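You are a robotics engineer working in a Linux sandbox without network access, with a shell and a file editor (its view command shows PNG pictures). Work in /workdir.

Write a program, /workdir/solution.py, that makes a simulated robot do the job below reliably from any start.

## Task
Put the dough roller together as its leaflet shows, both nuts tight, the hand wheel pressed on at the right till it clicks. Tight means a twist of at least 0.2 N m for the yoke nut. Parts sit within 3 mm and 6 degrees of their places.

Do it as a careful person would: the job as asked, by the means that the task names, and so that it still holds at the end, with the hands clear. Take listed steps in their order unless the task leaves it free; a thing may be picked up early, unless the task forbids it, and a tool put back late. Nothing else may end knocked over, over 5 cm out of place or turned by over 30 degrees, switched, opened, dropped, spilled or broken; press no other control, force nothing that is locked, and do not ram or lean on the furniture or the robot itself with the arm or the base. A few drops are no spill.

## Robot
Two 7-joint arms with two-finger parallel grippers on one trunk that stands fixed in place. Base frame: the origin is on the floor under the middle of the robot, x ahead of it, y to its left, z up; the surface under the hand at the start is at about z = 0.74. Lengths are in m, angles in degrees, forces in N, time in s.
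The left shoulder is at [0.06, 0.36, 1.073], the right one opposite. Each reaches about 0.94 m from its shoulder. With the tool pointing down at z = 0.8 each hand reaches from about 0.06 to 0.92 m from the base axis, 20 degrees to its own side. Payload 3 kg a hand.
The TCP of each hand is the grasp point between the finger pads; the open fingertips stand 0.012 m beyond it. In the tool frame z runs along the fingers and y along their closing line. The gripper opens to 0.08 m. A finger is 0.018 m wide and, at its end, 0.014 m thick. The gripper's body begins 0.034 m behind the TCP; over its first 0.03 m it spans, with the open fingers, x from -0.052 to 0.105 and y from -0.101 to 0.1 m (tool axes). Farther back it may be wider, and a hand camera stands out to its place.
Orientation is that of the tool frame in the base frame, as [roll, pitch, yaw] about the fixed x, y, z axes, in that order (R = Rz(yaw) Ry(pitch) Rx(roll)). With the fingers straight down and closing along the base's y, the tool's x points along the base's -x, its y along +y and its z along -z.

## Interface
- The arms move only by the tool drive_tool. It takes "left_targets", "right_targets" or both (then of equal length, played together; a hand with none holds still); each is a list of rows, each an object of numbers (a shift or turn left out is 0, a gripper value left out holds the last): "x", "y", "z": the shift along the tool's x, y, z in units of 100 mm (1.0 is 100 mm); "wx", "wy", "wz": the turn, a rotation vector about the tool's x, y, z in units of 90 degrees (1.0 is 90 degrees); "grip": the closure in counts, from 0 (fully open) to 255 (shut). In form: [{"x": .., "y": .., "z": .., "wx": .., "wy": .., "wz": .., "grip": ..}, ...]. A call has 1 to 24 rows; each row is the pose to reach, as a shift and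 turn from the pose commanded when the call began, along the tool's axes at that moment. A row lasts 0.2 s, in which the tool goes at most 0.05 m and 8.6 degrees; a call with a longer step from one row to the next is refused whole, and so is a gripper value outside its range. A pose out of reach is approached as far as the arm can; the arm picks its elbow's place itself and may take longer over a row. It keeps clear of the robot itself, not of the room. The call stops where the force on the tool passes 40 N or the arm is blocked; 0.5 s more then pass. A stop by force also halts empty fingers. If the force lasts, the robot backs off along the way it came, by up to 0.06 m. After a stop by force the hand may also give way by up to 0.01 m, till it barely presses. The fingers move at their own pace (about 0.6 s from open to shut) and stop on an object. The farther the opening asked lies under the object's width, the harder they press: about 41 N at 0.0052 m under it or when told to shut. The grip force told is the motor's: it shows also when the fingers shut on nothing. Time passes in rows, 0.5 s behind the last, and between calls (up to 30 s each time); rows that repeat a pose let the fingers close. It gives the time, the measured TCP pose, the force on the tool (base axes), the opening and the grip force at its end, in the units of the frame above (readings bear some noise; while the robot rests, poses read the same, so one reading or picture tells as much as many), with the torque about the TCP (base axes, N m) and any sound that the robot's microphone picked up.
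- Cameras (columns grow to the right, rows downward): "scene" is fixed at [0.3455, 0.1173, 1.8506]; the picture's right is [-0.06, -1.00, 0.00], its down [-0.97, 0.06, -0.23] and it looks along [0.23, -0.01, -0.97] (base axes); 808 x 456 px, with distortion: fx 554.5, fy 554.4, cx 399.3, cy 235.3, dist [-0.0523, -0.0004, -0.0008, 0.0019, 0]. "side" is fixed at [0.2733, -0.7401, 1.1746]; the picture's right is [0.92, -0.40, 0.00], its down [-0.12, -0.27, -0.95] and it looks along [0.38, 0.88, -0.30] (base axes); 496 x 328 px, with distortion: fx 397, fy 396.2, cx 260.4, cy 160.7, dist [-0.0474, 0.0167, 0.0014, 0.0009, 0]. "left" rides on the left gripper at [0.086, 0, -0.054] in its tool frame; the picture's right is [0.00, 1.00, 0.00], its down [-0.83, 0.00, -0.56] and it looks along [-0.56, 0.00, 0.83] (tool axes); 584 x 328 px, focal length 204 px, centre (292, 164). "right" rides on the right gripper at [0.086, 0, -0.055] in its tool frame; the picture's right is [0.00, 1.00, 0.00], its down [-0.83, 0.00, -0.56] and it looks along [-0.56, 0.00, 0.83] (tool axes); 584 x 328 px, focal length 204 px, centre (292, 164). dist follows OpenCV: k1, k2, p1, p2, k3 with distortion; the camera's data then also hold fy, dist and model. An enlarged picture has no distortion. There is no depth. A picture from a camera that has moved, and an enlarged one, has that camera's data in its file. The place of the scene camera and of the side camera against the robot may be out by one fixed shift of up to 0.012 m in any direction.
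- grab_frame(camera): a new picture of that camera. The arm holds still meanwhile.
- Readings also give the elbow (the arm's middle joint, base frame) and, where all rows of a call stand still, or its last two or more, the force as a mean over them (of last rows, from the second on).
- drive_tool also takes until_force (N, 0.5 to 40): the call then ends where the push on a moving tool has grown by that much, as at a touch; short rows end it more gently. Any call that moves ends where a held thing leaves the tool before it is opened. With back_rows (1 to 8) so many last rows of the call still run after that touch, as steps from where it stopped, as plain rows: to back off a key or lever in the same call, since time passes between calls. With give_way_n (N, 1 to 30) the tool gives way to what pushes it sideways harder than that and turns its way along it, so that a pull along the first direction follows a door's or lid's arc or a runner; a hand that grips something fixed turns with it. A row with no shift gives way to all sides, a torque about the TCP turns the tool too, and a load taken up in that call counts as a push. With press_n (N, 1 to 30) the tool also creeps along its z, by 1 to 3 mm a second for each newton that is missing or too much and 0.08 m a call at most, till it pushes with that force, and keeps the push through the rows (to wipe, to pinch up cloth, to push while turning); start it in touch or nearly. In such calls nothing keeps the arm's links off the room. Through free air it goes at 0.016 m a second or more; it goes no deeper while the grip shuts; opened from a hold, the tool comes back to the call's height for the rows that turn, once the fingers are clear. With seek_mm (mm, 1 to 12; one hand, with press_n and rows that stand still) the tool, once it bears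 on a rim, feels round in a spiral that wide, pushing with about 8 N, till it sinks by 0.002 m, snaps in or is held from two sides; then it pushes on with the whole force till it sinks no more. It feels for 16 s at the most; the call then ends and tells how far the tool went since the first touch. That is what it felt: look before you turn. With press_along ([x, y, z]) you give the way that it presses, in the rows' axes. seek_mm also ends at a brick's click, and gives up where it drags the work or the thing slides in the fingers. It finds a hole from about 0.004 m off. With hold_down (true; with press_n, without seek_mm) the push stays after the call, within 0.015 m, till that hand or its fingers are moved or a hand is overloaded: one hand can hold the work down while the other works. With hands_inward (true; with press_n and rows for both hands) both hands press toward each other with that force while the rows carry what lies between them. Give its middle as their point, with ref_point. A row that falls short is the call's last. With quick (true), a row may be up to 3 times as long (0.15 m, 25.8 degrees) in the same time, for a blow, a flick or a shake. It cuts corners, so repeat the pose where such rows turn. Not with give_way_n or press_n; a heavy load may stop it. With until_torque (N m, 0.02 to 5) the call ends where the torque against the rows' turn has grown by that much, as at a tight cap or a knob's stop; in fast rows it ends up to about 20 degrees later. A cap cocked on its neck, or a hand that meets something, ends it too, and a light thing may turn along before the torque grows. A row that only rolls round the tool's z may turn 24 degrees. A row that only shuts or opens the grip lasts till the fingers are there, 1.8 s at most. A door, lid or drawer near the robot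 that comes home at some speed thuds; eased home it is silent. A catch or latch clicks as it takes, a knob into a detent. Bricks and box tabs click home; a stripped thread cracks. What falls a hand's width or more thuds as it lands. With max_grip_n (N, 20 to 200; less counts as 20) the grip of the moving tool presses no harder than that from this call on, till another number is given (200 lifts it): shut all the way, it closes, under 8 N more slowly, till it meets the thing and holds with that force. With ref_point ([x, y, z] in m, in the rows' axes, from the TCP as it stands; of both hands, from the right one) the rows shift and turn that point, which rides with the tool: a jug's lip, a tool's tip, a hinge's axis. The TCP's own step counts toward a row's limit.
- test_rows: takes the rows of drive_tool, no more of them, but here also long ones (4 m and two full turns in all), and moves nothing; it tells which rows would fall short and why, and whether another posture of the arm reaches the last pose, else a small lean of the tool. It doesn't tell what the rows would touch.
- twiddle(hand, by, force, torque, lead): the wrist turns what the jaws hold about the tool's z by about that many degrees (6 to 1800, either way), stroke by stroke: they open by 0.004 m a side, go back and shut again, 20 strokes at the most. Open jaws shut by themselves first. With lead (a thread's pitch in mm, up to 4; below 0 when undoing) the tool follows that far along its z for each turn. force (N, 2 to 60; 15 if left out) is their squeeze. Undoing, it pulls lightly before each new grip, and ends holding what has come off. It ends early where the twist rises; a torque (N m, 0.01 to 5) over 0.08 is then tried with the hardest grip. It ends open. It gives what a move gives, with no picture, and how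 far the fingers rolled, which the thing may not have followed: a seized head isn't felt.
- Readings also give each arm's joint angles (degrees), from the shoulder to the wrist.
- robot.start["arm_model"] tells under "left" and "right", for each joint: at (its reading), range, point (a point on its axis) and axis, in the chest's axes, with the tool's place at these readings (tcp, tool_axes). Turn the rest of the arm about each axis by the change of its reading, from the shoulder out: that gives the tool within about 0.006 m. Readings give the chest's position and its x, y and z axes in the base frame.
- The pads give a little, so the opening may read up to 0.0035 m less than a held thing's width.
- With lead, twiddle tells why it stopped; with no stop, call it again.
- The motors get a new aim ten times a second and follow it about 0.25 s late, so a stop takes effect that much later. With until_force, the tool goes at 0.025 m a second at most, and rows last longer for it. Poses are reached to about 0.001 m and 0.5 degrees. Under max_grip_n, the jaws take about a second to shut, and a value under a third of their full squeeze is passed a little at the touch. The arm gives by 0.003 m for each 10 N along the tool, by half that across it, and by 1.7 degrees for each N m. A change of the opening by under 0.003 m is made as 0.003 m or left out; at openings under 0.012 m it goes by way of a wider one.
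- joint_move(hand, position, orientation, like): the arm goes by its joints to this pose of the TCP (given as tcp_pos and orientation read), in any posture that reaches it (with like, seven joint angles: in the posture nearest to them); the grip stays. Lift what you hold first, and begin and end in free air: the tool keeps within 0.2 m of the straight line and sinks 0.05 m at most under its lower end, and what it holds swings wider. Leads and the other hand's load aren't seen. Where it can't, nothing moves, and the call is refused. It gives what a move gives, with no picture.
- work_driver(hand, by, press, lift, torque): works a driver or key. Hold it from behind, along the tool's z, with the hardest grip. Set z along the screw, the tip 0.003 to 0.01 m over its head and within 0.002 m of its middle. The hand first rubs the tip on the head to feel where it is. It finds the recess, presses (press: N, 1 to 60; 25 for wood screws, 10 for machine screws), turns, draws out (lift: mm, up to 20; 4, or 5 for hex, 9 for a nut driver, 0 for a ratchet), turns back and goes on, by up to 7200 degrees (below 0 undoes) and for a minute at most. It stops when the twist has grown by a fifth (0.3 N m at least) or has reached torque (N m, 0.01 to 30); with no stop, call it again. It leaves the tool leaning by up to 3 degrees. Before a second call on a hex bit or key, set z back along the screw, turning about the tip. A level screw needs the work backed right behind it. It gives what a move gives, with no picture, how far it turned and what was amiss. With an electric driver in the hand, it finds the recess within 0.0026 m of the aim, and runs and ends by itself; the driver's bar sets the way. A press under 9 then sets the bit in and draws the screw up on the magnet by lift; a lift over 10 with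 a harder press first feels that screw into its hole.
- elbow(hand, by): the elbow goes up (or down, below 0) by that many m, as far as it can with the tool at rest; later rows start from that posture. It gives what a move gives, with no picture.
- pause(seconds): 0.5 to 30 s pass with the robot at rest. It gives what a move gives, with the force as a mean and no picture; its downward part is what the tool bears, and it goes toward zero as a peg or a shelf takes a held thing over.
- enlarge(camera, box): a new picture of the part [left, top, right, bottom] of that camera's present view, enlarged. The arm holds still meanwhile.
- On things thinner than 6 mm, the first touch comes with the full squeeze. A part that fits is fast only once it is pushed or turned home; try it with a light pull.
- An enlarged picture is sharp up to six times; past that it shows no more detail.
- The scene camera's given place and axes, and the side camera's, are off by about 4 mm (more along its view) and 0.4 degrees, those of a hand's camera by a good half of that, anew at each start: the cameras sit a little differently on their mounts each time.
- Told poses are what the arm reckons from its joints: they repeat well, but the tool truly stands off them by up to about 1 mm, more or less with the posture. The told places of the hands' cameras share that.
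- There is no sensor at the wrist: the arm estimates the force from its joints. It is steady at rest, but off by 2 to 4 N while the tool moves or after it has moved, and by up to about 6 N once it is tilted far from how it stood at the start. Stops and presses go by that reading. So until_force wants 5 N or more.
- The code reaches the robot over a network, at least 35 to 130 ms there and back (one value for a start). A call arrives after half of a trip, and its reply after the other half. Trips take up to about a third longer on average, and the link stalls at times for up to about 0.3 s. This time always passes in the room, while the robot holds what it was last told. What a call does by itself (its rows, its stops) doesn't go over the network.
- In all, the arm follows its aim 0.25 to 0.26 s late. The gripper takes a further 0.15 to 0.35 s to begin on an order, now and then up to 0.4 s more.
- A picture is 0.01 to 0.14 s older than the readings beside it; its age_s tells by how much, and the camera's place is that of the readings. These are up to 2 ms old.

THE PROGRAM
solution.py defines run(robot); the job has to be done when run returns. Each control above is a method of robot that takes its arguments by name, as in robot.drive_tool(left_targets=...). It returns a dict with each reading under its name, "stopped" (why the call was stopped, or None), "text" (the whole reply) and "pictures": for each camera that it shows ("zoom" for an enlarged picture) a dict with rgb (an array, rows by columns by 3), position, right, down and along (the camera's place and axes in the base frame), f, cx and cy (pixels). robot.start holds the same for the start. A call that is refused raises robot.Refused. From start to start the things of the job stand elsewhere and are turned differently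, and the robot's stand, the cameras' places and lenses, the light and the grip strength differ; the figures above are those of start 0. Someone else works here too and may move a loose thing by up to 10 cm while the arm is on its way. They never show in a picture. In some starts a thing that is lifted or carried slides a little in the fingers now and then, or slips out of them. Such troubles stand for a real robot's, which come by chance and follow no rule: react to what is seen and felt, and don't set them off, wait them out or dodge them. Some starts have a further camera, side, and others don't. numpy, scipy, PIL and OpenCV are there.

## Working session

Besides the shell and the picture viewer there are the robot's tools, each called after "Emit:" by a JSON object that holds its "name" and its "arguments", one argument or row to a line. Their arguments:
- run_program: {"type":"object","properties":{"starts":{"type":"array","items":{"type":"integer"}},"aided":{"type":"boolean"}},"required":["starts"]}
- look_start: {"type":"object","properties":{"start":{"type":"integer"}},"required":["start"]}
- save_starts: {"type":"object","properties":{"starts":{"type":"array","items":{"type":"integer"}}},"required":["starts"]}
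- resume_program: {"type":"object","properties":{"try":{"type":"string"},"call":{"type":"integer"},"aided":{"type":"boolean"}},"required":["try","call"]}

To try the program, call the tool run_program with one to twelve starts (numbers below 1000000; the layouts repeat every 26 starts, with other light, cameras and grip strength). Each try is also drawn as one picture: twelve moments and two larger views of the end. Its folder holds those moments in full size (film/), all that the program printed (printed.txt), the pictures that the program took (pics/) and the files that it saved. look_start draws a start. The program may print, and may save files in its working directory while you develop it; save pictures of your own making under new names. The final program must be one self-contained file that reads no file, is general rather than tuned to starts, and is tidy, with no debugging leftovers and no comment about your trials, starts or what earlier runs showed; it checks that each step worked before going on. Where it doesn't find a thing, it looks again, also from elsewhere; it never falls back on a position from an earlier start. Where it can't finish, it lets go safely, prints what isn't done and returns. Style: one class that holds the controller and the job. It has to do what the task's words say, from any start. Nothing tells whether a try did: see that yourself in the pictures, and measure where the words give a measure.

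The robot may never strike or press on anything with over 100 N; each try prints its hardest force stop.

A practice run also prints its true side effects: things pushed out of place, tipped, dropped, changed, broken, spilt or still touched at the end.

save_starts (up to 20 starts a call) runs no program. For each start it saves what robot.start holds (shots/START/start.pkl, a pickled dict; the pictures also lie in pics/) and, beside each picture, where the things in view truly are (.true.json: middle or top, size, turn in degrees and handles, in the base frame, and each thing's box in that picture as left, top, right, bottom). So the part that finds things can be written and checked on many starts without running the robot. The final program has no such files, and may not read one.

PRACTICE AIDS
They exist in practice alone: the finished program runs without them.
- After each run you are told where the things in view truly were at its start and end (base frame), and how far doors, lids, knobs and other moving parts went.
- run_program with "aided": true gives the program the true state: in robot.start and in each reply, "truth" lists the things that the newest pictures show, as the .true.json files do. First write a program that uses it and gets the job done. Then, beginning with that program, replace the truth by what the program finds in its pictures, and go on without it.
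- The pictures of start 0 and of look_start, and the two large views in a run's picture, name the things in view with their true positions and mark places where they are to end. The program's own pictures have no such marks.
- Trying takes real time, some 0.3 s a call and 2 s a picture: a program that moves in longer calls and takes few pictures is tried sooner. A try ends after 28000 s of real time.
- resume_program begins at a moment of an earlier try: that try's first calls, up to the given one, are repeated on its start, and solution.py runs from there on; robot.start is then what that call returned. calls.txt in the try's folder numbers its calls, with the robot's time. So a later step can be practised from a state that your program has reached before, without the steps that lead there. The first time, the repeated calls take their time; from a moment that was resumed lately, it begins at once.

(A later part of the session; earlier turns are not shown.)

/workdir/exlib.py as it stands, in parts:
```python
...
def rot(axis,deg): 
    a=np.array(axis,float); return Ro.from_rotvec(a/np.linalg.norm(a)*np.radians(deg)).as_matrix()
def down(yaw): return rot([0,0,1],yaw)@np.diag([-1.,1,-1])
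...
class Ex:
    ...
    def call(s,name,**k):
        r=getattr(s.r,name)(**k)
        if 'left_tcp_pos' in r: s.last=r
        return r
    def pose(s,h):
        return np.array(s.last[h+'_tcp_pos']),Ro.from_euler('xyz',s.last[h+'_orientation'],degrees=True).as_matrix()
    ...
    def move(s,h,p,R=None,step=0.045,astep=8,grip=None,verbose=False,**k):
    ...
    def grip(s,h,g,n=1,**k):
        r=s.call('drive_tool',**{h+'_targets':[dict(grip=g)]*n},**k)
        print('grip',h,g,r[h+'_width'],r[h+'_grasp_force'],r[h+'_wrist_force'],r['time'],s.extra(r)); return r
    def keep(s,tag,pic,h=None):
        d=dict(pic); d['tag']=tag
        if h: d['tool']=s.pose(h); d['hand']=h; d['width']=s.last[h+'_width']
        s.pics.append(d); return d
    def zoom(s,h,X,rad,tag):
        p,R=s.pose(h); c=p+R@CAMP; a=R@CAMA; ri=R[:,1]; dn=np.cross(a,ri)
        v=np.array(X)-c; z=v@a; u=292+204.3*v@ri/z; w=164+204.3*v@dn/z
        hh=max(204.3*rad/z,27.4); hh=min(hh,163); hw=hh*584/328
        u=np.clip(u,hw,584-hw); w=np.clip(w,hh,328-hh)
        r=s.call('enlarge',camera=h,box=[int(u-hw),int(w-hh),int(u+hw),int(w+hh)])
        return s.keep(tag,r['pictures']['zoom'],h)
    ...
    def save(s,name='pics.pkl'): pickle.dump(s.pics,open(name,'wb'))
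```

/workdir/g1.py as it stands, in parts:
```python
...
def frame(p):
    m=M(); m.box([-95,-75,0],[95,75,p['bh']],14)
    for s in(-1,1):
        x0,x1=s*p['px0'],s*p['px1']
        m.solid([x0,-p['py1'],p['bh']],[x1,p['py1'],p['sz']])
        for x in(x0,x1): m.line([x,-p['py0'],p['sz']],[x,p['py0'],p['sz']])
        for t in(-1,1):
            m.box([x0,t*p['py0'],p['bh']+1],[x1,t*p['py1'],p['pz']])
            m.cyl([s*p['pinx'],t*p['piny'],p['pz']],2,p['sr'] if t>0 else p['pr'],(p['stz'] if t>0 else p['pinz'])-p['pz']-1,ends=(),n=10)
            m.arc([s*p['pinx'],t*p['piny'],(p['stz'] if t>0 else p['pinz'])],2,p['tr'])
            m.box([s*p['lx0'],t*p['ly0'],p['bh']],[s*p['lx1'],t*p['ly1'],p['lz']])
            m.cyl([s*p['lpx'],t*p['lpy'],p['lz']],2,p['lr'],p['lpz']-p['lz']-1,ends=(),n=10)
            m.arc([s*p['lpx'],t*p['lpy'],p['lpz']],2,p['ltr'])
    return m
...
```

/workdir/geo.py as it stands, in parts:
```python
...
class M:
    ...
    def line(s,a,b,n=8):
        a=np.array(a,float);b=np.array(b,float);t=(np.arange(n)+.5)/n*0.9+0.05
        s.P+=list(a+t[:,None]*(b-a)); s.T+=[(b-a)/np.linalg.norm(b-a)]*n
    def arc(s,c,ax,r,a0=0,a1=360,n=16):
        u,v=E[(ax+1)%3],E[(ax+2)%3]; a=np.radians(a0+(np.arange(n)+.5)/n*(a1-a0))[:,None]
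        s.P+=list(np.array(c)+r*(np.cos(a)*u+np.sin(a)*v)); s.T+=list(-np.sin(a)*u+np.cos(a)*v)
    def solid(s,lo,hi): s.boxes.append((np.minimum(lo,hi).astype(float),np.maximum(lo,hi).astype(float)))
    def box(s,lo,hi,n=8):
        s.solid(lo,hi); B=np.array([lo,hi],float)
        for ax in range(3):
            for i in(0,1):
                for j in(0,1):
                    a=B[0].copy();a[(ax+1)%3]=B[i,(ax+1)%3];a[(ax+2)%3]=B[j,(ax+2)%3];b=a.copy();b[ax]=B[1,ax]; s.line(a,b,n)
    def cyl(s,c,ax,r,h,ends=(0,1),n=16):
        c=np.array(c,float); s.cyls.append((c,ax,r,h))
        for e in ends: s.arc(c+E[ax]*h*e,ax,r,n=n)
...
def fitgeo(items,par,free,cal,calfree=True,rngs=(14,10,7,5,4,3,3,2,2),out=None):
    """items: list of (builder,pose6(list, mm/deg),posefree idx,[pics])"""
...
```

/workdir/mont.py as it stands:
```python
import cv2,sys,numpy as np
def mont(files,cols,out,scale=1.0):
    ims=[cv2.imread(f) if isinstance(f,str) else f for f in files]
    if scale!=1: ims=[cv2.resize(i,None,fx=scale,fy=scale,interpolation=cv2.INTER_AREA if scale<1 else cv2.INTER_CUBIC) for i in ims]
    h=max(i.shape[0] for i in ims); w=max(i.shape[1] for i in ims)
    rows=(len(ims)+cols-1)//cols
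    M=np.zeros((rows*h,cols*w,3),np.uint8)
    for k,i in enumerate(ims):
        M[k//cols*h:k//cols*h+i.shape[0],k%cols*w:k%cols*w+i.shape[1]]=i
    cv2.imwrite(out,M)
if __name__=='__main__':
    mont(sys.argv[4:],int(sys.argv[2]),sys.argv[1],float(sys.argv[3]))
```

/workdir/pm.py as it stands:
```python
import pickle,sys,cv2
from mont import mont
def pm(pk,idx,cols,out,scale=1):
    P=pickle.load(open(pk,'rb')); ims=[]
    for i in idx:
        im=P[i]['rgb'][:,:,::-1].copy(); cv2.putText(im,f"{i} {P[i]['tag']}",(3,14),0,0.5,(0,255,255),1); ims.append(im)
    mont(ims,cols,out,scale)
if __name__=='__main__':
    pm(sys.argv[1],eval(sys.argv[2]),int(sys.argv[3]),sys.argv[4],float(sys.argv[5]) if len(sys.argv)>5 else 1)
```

View /workdir/v/a.png

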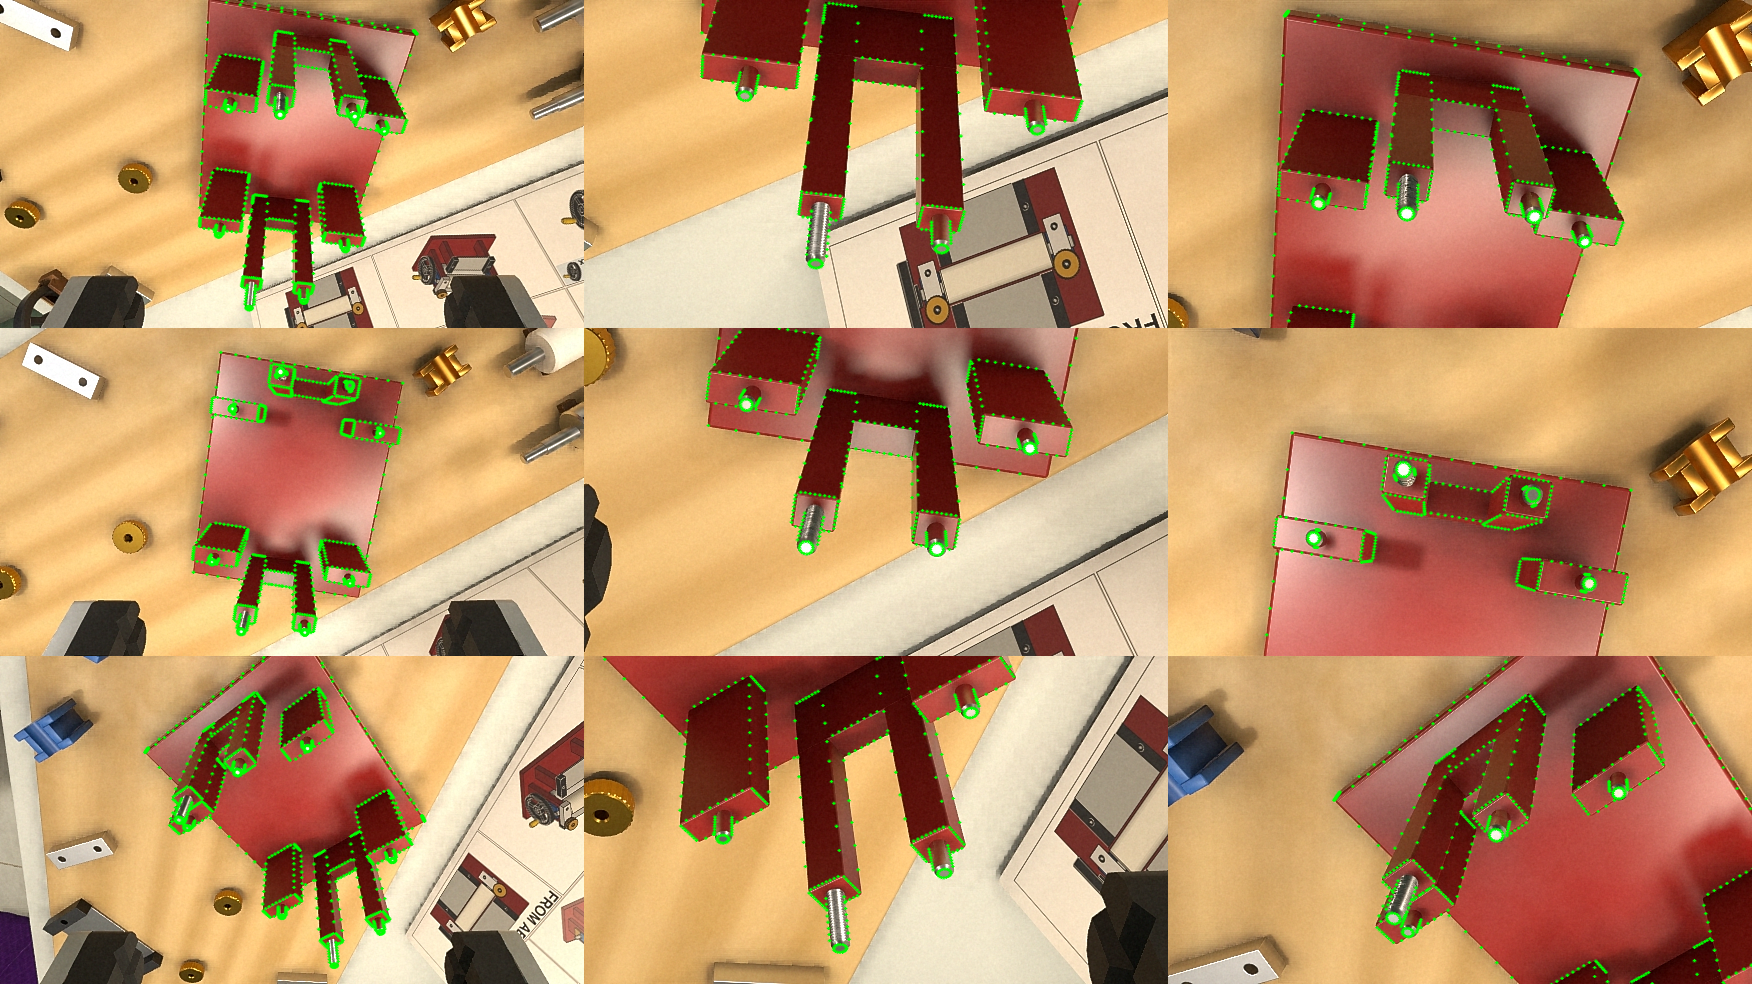

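```bash
cd /workdir; sed -i "s/m.box(\[-95,-75,0\],\[95,75,p\['bh'\]\],14)/m.box([-p.get('bx',95),-p.get('by',75),p.get('b0',0)],[p.get('bx',95),p.get('by',75),p['bh']],14)/" g1.py; cat > g1b.py <<'EOF'
from g1 import *
par={'bh': 12, 'px0': 69, 'px1': 81, 'py0': 12.5, 'py1': 26, 'sz': 44, 'pz': 110.0, 'pinx': 75, 'piny': 19.25, 'sr': 3.02, 'pr': 3.02, 'stz': 132, 'pinz': 122, 'tr': 2.0, 'lx0': 46, 'lx1': 58, 'ly0': 32, 'ly1': 64, 'lz': 77, 'lpx': 52, 'lpy': 48, 'lr': 3.04, 'lpz': 89, 'ltr': 2.01,'bx':95,'by':75,'b0':0}
items=[(frame,[686.6,63.6,752,0,0,140.5],[0,1,2,5],P[:15])]
p,cal,x=fitgeo(items,par,[],np.zeros(6),rngs=(8,6,6,4))
items=[(frame,x[0],[0,1,2,3,4,5],P[:15])]
p,cal,x=fitgeo(items,par,[k for k in par if k not in('stz',)],cal,rngs=(5,5,4,4,4,3,3,2,2,2))
items=[(frame,x[0],[0,1,2,3,4,5],P[:15])]
p['pinx']=75;p['lpx']=52
p,cal,x=fitgeo(items,p,[k for k in par if k not in('stz','pinx','lpx')],cal,rngs=(5,5,4,4,4,3,3,2,2,2))
pickle.dump(cal,open('cal_left0.pkl','wb'))
EOF
python3 g1b.py
cat > g2.py <<'EOF'
from geo import *
P=pickle.load(open('runs/003_start0/pics.pkl','rb'))
def block(p,k):
    m=M(); X,Y,h,x0,y0,r,c=[p[k+n] for n in('X','Y','h','x0','y0','r','c')]
    two=k=='s'; zc=h+c; half=np.sqrt(max(r*r-c*c,1)); a=np.degrees(np.arcsin(c/r))
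    lo=(r-c) if two else 0
    for s in(-1,1):
        m.solid([s*x0,-Y,lo],[s*X,Y,zc-r])
        for t in(-1,1):
            m.solid([s*x0,t*half,0],[s*X,t*Y,h]); m.solid([0,t*half,p[k+'z0']],[s*x0,t*y0,p[k+'z1']])
            for x in(x0,X): m.line([s*x,t*Y,0],[s*x,t*Y,h])
            m.line([s*x0,t*y0,0],[s*x0,t*y0,h])
            for z in(0,h):
                m.line([s*x0,t*Y,z],[s*X,t*Y,z],3); m.line([s*X,t*(half if z or two else 0),z],[s*X,t*Y,z],6); m.line([s*x0,t*y0,z],[s*x0,t*Y,z],3)
        m.arc([s*X,0,zc],0,r,180+a,360-a,10)
        if two: m.arc([s*X,0,-c],0,r,a,180-a,10)
        m.line([-X,s*half,h],[X,s*half,h])
        m.line([-x0,s*y0,p[k+'z1']],[x0,s*y0,p[k+'z1']]);m.line([-x0,s*y0,p[k+'z0']],[x0,s*y0,p[k+'z0']])
    m.solid([-x0,-y0,lo],[x0,y0,zc-r])
    return m
par=dict(bX=12,bY=17,bh=22,bx0=7,by0=12,br=6.3,bc=0.3,bz0=0,bz1=22,sX=12,sY=17,sh=37,sx0=7,sy0=12,sr=6.3,sc=0.3,sz0=0,sz1=37)
cal=pickle.load(open('cal_left0.pkl','rb'))
items=[(lambda p:block(p,'b'),[669,213,752,0,0,-171],[0,1,2,5],P[15:18]),(lambda p:block(p,'s'),[527,150,752,0,0,-107],[0,1,2,5],P[18:21])]
p,cal,x=fitgeo(items,par,[],cal,False,rngs=(14,10,8,6,5))
for it,xx in zip(items,x): it[1][:]=xx
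p,cal,x=fitgeo(items,par,list(par),cal,False,rngs=(8,8,6,6,5,4,3,3,3),out='v/a.png')
def roller(p,k):
    m=M(); m.cyl([-p[k+'L'],0,0],0,p[k+'R'],2*p[k+'L'],n=24)
    m.cyl([-p[k+'J0'],0,0],0,p[k+'r'],p[k+'J0']-p[k+'L']);m.cyl([p[k+'L'],0,0],0,p[k+'r'],p[k+'J1']-p[k+'L'])
    if k=='d': m.cyl([p['dJ1'],0,0],0,p['ds'],p['dS']-p['dJ1'])
    return m
par=dict(dL=64,dR=18,dr=6,dJ0=90,dJ1=90,dS=108,ds=5,pL=64,pR=18,pr=6,pJ0=90,pJ1=90)
items=[(lambda p:roller(p,'d'),[765,345,772,0,0,-90],[0,1,2,5],P[24:30]),(lambda p:roller(p,'p'),[695,345,772,0,0,-90],[0,1,2,5],[P[24],P[26],P[28]])]
p,cal,x=fitgeo(items,par,list(par),cal,False,rngs=(10,8,8,6,6,5,4,3,3,3),out='v/b.png')
def yoke(p):
    m=M(); m.box([-p['yX'],-p['yY'],0],[p['yX'],p['yY'],p['yh']])
    for s in(-1,1): m.arc([0,s*p['yy'],p['yh']],2,p['yr'])
    return m
def chute(p):
    m=M()
    for s in(-1,1):
        m.box([s*p['cx0'],-p['cY'],0],[s*p['cX'],p['cY'],p['ch']]);m.arc([s*p['cx'],0,p['ch']],2,p['cr']); m.line([-p['cx0'],s*p['cy'],p['cz']],[p['cx0'],s*p['cy'],p['cz']]); m.line([s*p['cx0'],-p['cy'],p['cz']],[s*p['cx0'],p['cy'],p['cz']])
    m.solid([-p['cx0'],-p['cy'],0],[p['cx0'],p['cy'],p['cz']])
    return m
def nut(p):
    m=M(); m.cyl([0,0,0],2,p['nR'],p['nh']-1.5,ends=(0,),n=24); m.arc([0,0,p['nh']],2,p['nR1'],n=24); m.arc([0,0,p['nh']],2,p['nr']); return m
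def wheel(p):
    m=M()
    for x in(p['w0'],p['w1']): m.arc([x,0,0],0,p['wR'],n=40); 
    for x in(p['w2'],p['w3']): m.arc([x,0,0],0,p['wR1'],n=40);m.arc([x,0,0],0,p['wR2'],n=40); 
    m.cyl([p['h0'],0,0],0,p['hR'],p['h1']-p['h0']); m.arc([p['h0'],0,0],0,p['hr']); m.arc([p['h1'],0,0],0,p['hr'])
    for a in np.radians(np.arange(0,360,7.5)):
        c=np.array([0,np.cos(a),np.sin(a)])*(p['wR']+p['wR2'])/2; m.cyls.append((c+[p['w2'],0,0],0,(p['wR']-p['wR2'])/2-.3,p['w3']-p['w2']))
    m.samples=lambda eye:(np.array(m.P),np.array(m.T))
    m.solid([-16,-30,-45],[16,30,-26])
    return m
par=dict(yX=10,yY=30,yh=12,yy=19.25,yr=4,cx0=45,cX=59,cY=28,ch=14,cx=52,cr=3.6,cy=28,cz=3,nR=14,nh=14,nR1=13,nr=4)
items=[(yoke,[514,-54,752,0,0,123],[0,1,2,5],P[30:33]),(chute,[537,-184,752,0,0,-40],[0,1,2,5],P[33:36]),(nut,[636,-209,752,0,0,0],[0,1,2],P[36:39])]
p,cal,x=fitgeo(items,par,[],np.zeros(6),True,rngs=(20,14,10,8,6,5))
for it,xx in zip(items,x): it[1][:]=xx
p,cal,x=fitgeo(items,par,[k for k in par if k not in('yY','yh','cX','nh','ch')],cal,True,rngs=(8,8,6,6,5,4,3,3,3),out='v/c.png')
par=dict(w0=-6,w1=6,wR=40,w2=-8,w3=8,wR1=38,wR2=31,h0=-11,h1=11,hR=12,hr=5.3)
items=[(wheel,[746,-266,792,0,0,-90],[0,1,2,4,5],P[39:44])]
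p,cal,x=fitgeo(items,par,[],cal,False,rngs=(20,14,10,8,6,5))
for it,xx in zip(items,x): it[1][:]=xx
p,cal,x=fitgeo(items,par,list(par),cal,False,rngs=(10,8,8,6,6,5,4,3,3,3),out='v/d.png')
EOF
python3 g2.py
```

```text
rms 0.49798686247354584 n 8239 4331.09978125837
{}
cal [-0.1   1.24 -2.93  0.11  0.    0.2 ]
[[686.58  63.63 751.81   0.     0.   140.54]]
rms 0.2733731440169389 n 8272 3644.979219743207
{'bh': 13.43, 'px0': 69.47, 'px1': 81.34, 'py0': 12.6, 'py1': 26.15, 'sz': 44.36, 'pz': 110.52, 'pinx': 75.51, 'piny': 19.33, 'sr': 3.01, 'pr': 3.0, 'pinz': 121.97, 'tr': 2.0, 'lx0': 46.53, 'lx1': 57.99, 'ly0': 32.41, 'ly1': 64.02, 'lz': 77.4, 'lpx': 52.33, 'lpy': 48.32, 'lr': 3.03, 'lpz': 88.78, 'ltr': 2.0, 'bx': 95.08, 'by': 74.46, 'b0': 1.27}
cal [ 0.15  0.37 -4.37 -0.06 -0.05  0.22]
[[686.47  63.73 751.65   0.    -0.1  140.52]]
rms 0.2718743732633766 n 8269 3658.3524838682315
{'bh': 14.19, 'px0': 69.01, 'px1': 80.83, 'py0': 12.51, 'py1': 25.97, 'sz': 44.93, 'pz': 110.67, 'piny': 19.2, 'sr': 2.99, 'pr': 2.98, 'pinz': 122.03, 'tr': 1.99, 'lx0': 46.23, 'lx1': 57.61, 'ly0': 32.2, 'ly1': 63.61, 'lz': 77.76, 'lpy': 48.0, 'lr': 3.01, 'lpz': 89.07, 'ltr': 1.99, 'bx': 94.45, 'by': 73.98, 'b0': 2.1}
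cal [ 0.12  0.39 -2.37 -0.06 -0.05  0.22]
[[686.47  63.71 751.16   0.    -0.09 140.53]]
rms 0.7649930554460318 n 981 359.35384912925554
{}
cal [ 0.12  0.39 -2.37 -0.06 -0.05  0.22]
[[ 668.47  212.48  751.33    0.      0.   -170.99]
 [ 526.56  149.76  751.52    0.      0.   -106.98]]
rms 0.37662069046437 n 990 408.14512938487064
{'bX': 11.67, 'bY': 16.71, 'bh': 22.16, 'bx0': 6.83, 'by0': 11.63, 'br': 6.34, 'bc': 0.91, 'bz0': 0.04, 'bz1': 22.3, 'sX': 11.88, 'sY': 17.06, 'sh': 36.07, 'sx0': 6.9, 'sy0': 11.67, 'sr': 6.13, 'sc': 0.22, 'sz0': -1.64, 'sz1': 35.22}
cal [ 0.12  0.39 -2.37 -0.06 -0.05  0.22]
[[ 668.6   212.83  751.21    0.      0.   -171.52]
 [ 526.55  149.75  752.77    0.      0.   -106.87]]
rms 0.33914273771785597 n 812 355.97561053094734
{'dL': 61.47, 'dR': 17.86, 'dr': 5.94, 'dJ0': 89.7, 'dJ1': 89.0, 'dS': 106.46, 'ds': 4.75, 'pL': 62.67, 'pR': 17.99, 'pr': 5.79, 'pJ0': 87.64, 'pJ1': 90.17}
cal [ 0.12  0.39 -2.37 -0.06 -0.05  0.22]
[[764.44 343.81 770.92   0.     0.   -90.16]
 [694.42 346.01 771.26   0.     0.   -90.04]]
rms 0.5650408213108017 n 975 533.089517981293
{}
cal [-0.58 -0.43  6.27  0.1   0.38 -0.52]
[[ 513.65  -52.89  751.97    0.      0.    123.36]
 [ 537.32 -182.83  752.22    0.      0.    -38.99]
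 [ 636.34 -207.9   752.7     0.      0.      0.  ]]
rms 0.3118572249601884 n 979 575.0762147359235
{'yX': 9.62, 'yy': 19.32, 'yr': 3.64, 'cx0': 45.17, 'cY': 27.86, 'cx': 52.04, 'cr': 3.7, 'cy': 27.88, 'cz': 2.67, 'nR': 14.09, 'nR1': 13.26, 'nr': 4.13}
cal [ 0.16 -0.19  6.29  0.16  0.18 -0.34]
[[ 513.76  -53.08  752.08    0.      0.    123.49]
 [ 537.34 -182.84  752.19    0.      0.    -39.22]
 [ 636.23 -207.88  752.57    0.      0.      0.  ]]
rms 0.6869586591249293 n 676 227.63611265664068
{}
cal [ 0.16 -0.19  6.29  0.16  0.18 -0.34]
[[ 745.8  -264.75  792.44    0.      0.81  -89.17]]
rms 0.34339916740043236 n 724 321.32359515961343
{'w0': -5.6, 'w1': 5.45, 'wR': 39.97, 'w2': -7.57, 'w3': 7.56, 'wR1': 37.96, 'wR2': 31.99, 'h0': -11.81, 'h1': 12.53, 'hR': 12.1, 'hr': 5.49}
cal [ 0.16 -0.19  6.29  0.16  0.18 -0.34]
[[ 745.85 -265.63  792.31    0.      0.09  -89.39]]
```

```bash
cd /workdir; python3 -c "
import cv2,numpy as np
cv2.imwrite('v/e.png',np.vstack([cv2.imread(f'v/{k}.png') for k in 'ad']))"
```

```text
(no output)
```

View /workdir/v/e.png

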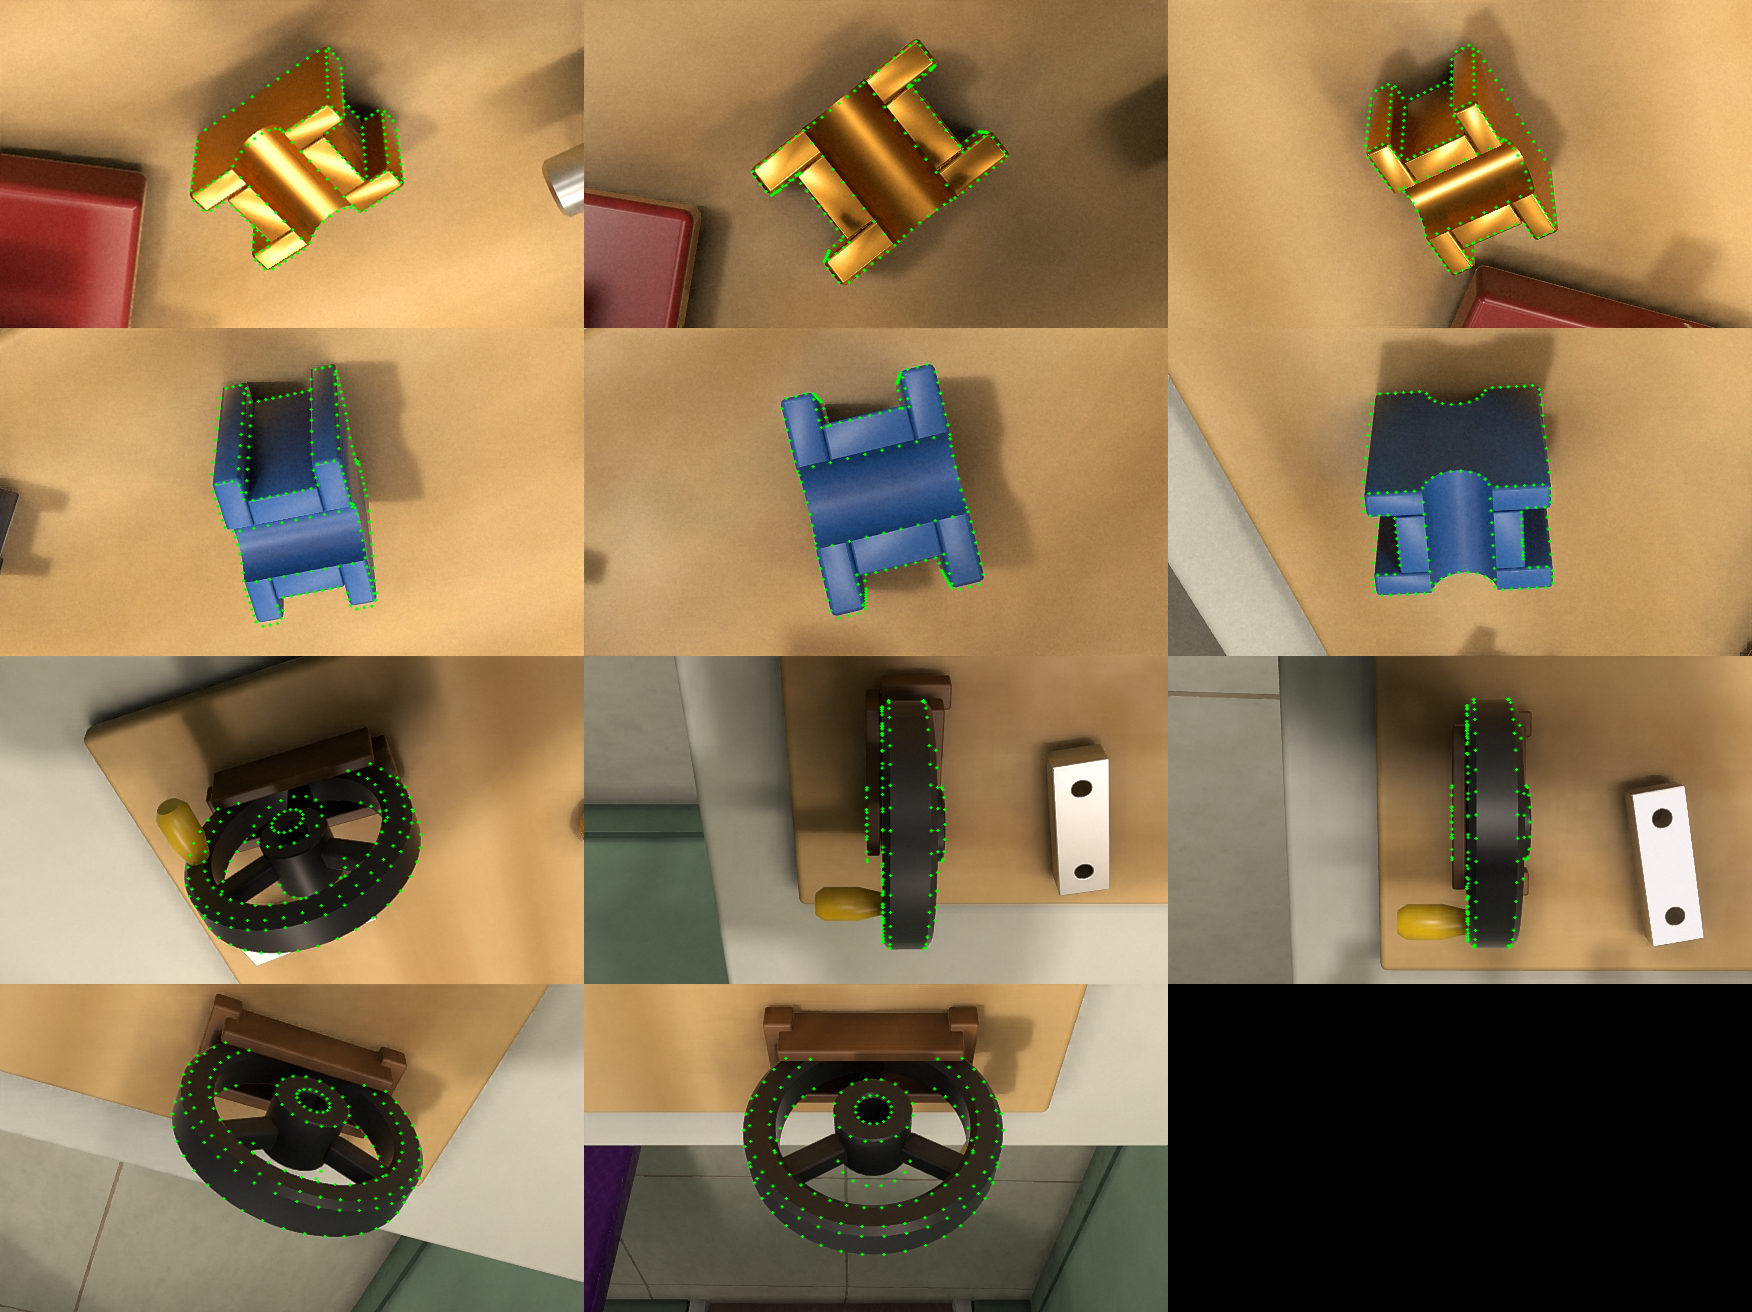

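```bash
cd /workdir
cat > ex2.py <<'EOF'
def run(robot):
    e=Ex(robot)
    e.move('right',[0.2,-0.35,1.0],down(0))
    c=robot.start['pictures']['side']
    X=np.array([0.55,0.25,1.13]); d=X-c['position']; az=np.degrees(np.arctan2(d[1],d[0]))
    def shot(tag,h=0.11):
        p,R=e.pose('left'); v=p+[0,0,h*0.8]-c['position']; z=v@c['along']; u=c['cx']+c['f']*v@c['right']/z; w=c['cy']+c['f']*v@c['down']/z; hh=c['f']*h/z
        r=e.call('enlarge',camera='side',box=[int(u-1.5*hh),int(max(0,w-hh)),int(u+1.5*hh),int(max(0,w-hh)+2*hh)]); e.keep(tag,r['pictures']['zoom'],'left')
    for yaw in(az-90,az):
        e.move('left',X-[0,0,0.08],down(yaw),grip=0); shot('open'); shot('open',0.07)
        e.grip('left',180); shot('half',0.07); e.grip('left',0)
    e.move('left',X-[0,0,0.08],down(az-180)); shot('back')
    for g in (0,128,180,255):
        e.grip('left',g); p,R=e.pose('left'); e.zoom('left',p,0.04,'fingers')
    F=np.array([0.687,0.064,0.752]); RF=rot([0,0,1],140.5)
    e.move('left',F+RF@[0.125,0.0,0.2],down(-39.5),verbose=True)
    e.move('left',F+RF@[0.11,0.0,0.1],down(-39.5),verbose=True)
    e.call('pause',seconds=1)
    for k in range(12):
        e.move('left',F+RF@[0.094-0.002*k,0.019,0.105],down(-39.5),verbose=True)
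    e.move('left',F+RF@[0.125,0.0,0.2],down(-39.5),verbose=True)
    e.save()
EOF
cat exlib.py ex2.py > solution.py
```

```text
(no output)
```

Emit:
{"name": "run_program", "arguments": {
  "starts": [0]
}}

```text
start 0: the program ran to its end; ended at 35 s after 39 calls; force stops 0; side effects: none; picture: runs/004_start0/film.png
truly, at the start (base frame, m): roller frame middle [0.687, 0.064, 0.818], turned 141.0 degrees; drive roller middle [0.765, 0.336, 0.772], turned 0.0 degrees; pressure roller middle [0.695, 0.345, 0.772], turned 0.0 degrees; bronze bearing middle [0.844, 0.387, 0.752], turned -153.0 degrees; blue spacer middle [0.503, 0.071, 0.77], turned 132.0 degrees; roller yoke middle [0.768, -0.199, 0.758], turned -80.0 degrees; dough chute middle [0.533, 0.428, 0.759], turned 118.0 degrees; bronze bearing middle [0.669, 0.213, 0.763], turned -171.0 degrees; blue spacer middle [0.527, 0.15, 0.77], turned -107.0 degrees; roller yoke middle [0.514, -0.054, 0.758], turned 123.0 degrees; dough chute middle [0.537, -0.184, 0.759], turned -40.0 degrees; yoke nut middle [0.658, -0.085, 0.759], turned -29.0 degrees; yoke nut middle [0.636, -0.209, 0.759], turned -163.0 degrees; hand wheel middle [0.746, -0.276, 0.792], turned 180.0 degrees
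truly, at the end (base frame, m): roller frame middle [0.687, 0.064, 0.818], turned 141.0 degrees; drive roller middle [0.765, 0.336, 0.772], turned 0.0 degrees; pressure roller middle [0.695, 0.345, 0.772], turned 0.0 degrees; bronze bearing middle [0.844, 0.387, 0.752], turned -153.0 degrees; blue spacer middle [0.503, 0.071, 0.77], turned 132.0 degrees; roller yoke middle [0.768, -0.199, 0.758], turned -80.0 degrees; dough chute middle [0.533, 0.428, 0.759], turned 118.0 degrees; bronze bearing middle [0.669, 0.213, 0.763], turned -171.0 degrees; blue spacer middle [0.527, 0.15, 0.77], turned -107.0 degrees; roller yoke middle [0.514, -0.054, 0.758], turned 123.0 degrees; dough chute middle [0.537, -0.184, 0.759], turned -40.0 degrees; yoke nut middle [0.658, -0.085, 0.759], turned -29.0 degrees; yoke nut middle [0.636, -0.209, 0.759], turned -163.0 degrees; hand wheel middle [0.746, -0.276, 0.792], turned 180.0 degrees; dough roller board middle [0.645, 0.07, 0.755], turned -90.0 degrees
egrees)', "left joints allow a turn about the tool's z of: [360.0, 0.0]"]
move left [0.6116 0.1015 0.857 ] -> [0.5471 0.2577 1.0471] aerr 162.30 F [-0.5, 0.4, 0.7] T [0.02, -0.17, 0.09] w 0.0 None [] ['left hand out of reach, approached as far as the arm can: row 1 (row 1: joint 2, 7 at its end (1 is at the shoulder); short by 0.012 m and 8.0 degrees)', "left joints allow a turn about the tool's z of: [360.0, 0.0]"]
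move left [0.6132 0.1002 0.857 ] -> [0.5473 0.2589 1.0467] aerr 162.00 F [-0.2, -0.1, -0.1] T [0.05, -0.19, -0.01] w 0.0 None [] ['left hand out of reach, approached as far as the arm can: row 1 (row 1: joint 2, 7 at its end (1 is at the shoulder); short by 0.013 m and 8.0 degrees)', "left joints allow a turn about the tool's z of: [360.0, 0.0]"]
move left [0.6147 0.099  0.857 ] -> [0.5463 0.2599 1.0466] aerr 162.00 F [-0.1, -0.1, 0.3] T [0.08, -0.19, 0.04] w 0.0 None [] ['left hand out of reach, approached as far as the arm can: row 1 (row 1: joint 2, 7 at its end (1 is at the shoulder); short by 0.013 m and 8.0 degrees)', "left joints allow a turn about the tool's z of: [360.0, 0.0]"]
move left [0.6163 0.0977 0.857 ] -> [0.5467 0.2611 1.0457] aerr 162.00 F [-0.5, -0.3, 0.2] T [0.05, -0.17, 0.08] w 0.0 None [] ['left hand out of reach, approached as far as the arm can: row 1 (row 1: joint 2, 7 at its end (1 is at the shoulder); short by 0.013 m and 8.0 degrees)', "left joints allow a turn about the tool's z of: [360.0, 0.0]"]
move left [0.6178 0.0964 0.857 ] -> [0.5466 0.262  1.0459] aerr 161.50 F [0.3, -0.2, -0.2] T [0.15, -0.17, 0.1] w 0.0 None [] ['left hand out of reach, approached as far as the arm can: row 1 (row 1: joint 2, 7 at its end (1 is at the shoulder); short by 0.013 m and 8.0 degrees)', "left joints allow a turn about the tool's z of: [360.0, 0.0]"]
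move left [0.6194 0.0951 0.857 ] -> [0.5465 0.2619 1.0458] aerr 161.50 F [0.3, -0.2, -0.1] T [0.15, -0.16, 0.09] w 0.0 None [] ['left hand out of reach, approached as far as the arm can: row 1 (row 1: joint 2, 7 at its end (1 is at the shoulder); short by 0.013 m and 8.0 degrees)', "left joints allow a turn about the tool's z of: [360.0, 0.0]"]
move left [0.5905 0.1435 0.952 ] -> [0.5457 0.263  1.046 ] aerr 161.50 F [0.5, -1.1, 0.5] T [0.27, -0.1, 0.1] w 0.0 None [] ['left hand out of reach, approached as far as the arm can: row 1 (row 1: joint 2, 7 at its end (1 is at the shoulder); short by 0.008 m and 8.0 degrees)', "left joints allow a turn about the tool's z of: [360.0, 0.0]"]
```

```bash
cd /workdir; d=$(ls -d runs/* | tail -1); cut -c1-150 $d/printed.txt; python3 pm.py $d/pics.pkl "range(11)" 3 v/a.png
```

```text
move right [ 0.2  -0.35  1.  ] -> [ 0.2576 -0.3247  1.0212] aerr 0.10 F [0.5, 0.8, 0.7] T [-0.01, -0.07, -0.11] w 0.08 None [] ["right hand out of rea
grip left 180 0.0238 0.0 [-0.3, 0.4, -0.1] 6.5 ["left joints allow a turn about the tool's z of: [200.0, -120.0]"]
grip left 0 0.08 0.0 [-0.2, 0.3, -0.1] 8.0 ["left joints allow a turn about the tool's z of: [200.0, -120.0]"]
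grip left 180 0.0238 0.0 [-0.1, 0.3, -0.2] 12.6 ["left joints allow a turn about the tool's z of: [290.0, -30.0]"]
grip left 0 0.08 0.0 [-0.2, 0.2, -0.2] 14.3 ["left joints allow a turn about the tool's z of: [290.0, -30.0]"]
grip left 0 0.08 0.0 [0.9, 0.6, 0.4] 18.5 ["left joints allow a turn about the tool's z of: [360.0, 0.0]"]
grip left 128 0.04 0.1 [0.9, 0.6, 0.4] 19.7 ["left joints allow a turn about the tool's z of: [360.0, 0.0]"]
grip left 180 0.024 0.1 [0.9, 0.6, 0.3] 21.0 ["left joints allow a turn about the tool's z of: [360.0, 0.0]"]
grip left 255 0.0 31.8 [0.9, 0.6, 0.4] 22.2 ["left joints allow a turn about the tool's z of: [360.0, 0.0]"]
move left [0.5905 0.1435 0.952 ] -> [0.5491 0.252  1.0503] aerr 163.30 F [-0.2, 0.7, 0.1] T [-0.07, -0.03, -0.04] w 0.0 None [] ['left hand out of rea
move left [0.6021 0.134  0.852 ] -> [0.5489 0.2528 1.0494] aerr 162.80 F [0.4, 0.3, -0.7] T [0.03, 0.0, 0.07] w 0.0 None [] ['left hand out of reach, 
move left [0.6024 0.1091 0.857 ] -> [0.5491 0.2539 1.0495] aerr 162.80 F [0.1, 0.5, 0.1] T [-0.06, -0.02, 0.13] w 0.0 None [] ['left hand out of reach
move left [0.6039 0.1079 0.857 ] -> [0.5491 0.2538 1.0496] aerr 162.80 F [0.1, 0.6, 0.2] T [-0.05, -0.01, 0.12] w 0.0 None [] ['left hand out of reach
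move left [0.6055 0.1066 0.857 ] -> [0.548  0.2547 1.0484] aerr 162.80 F [1.9, 0.9, 0.2] T [-0.11, 0.21, 0.09] w 0.0 None [] ['left hand out of reach,
move left [0.607  0.1053 0.857 ] -> [0.5481 0.256  1.0485] aerr 162.30 F [-0.4, 0.7, 0.9] T [-0.03, -0.13, 0.08] w 0.0 None [] ['left hand out of reac
move left [0.6086 0.104  0.857 ] -> [0.5484 0.2573 1.0484] aerr 162.30 F [0.4, 1.3, 0.1] T [-0.07, -0.07, 0.02] w 0.0 None [] ['left hand out of reach
move left [0.6101 0.1028 0.857 ] -> [0.5471 0.2577 1.0471] aerr 162.40 F [-0.5, 0.4, 0.8] T [0.02, -0.18, 0.09] w 0.0 None [] ['left hand out of reach
move left [0.6116 0.1015 0.857 ] -> [0.5471 0.2577 1.0471] aerr 162.30 F [-0.5, 0.4, 0.7] T [0.02, -0.17, 0.09] w 0.0 None [] ['left hand out of reach
move left [0.6132 0.1002 0.857 ] -> [0.5473 0.2589 1.0467] aerr 162.00 F [-0.2, -0.1, -0.1] T [0.05, -0.19, -0.01] w 0.0 None [] ['left hand out of re
move left [0.6147 0.099  0.857 ] -> [0.5463 0.2599 1.0466] aerr 162.00 F [-0.1, -0.1, 0.3] T [0.08, -0.19, 0.04] w 0.0 None [] ['left hand out of reac
move left [0.6163 0.0977 0.857 ] -> [0.5467 0.2611 1.0457] aerr 162.00 F [-0.5, -0.3, 0.2] T [0.05, -0.17, 0.08] w 0.0 None [] ['left hand out of reac
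move left [0.6178 0.0964 0.857 ] -> [0.5466 0.262  1.0459] aerr 161.50 F [0.3, -0.2, -0.2] T [0.15, -0.17, 0.1] w 0.0 None [] ['left hand out of reach
move left [0.6194 0.0951 0.857 ] -> [0.5465 0.2619 1.0458] aerr 161.50 F [0.3, -0.2, -0.1] T [0.15, -0.16, 0.09] w 0.0 None [] ['left hand out of reac
move left [0.5905 0.1435 0.952 ] -> [0.5457 0.263  1.046 ] aerr 161.50 F [0.5, -1.1, 0.5] T [0.27, -0.1, 0.1] w 0.0 None [] ['left hand out of reach, 
```

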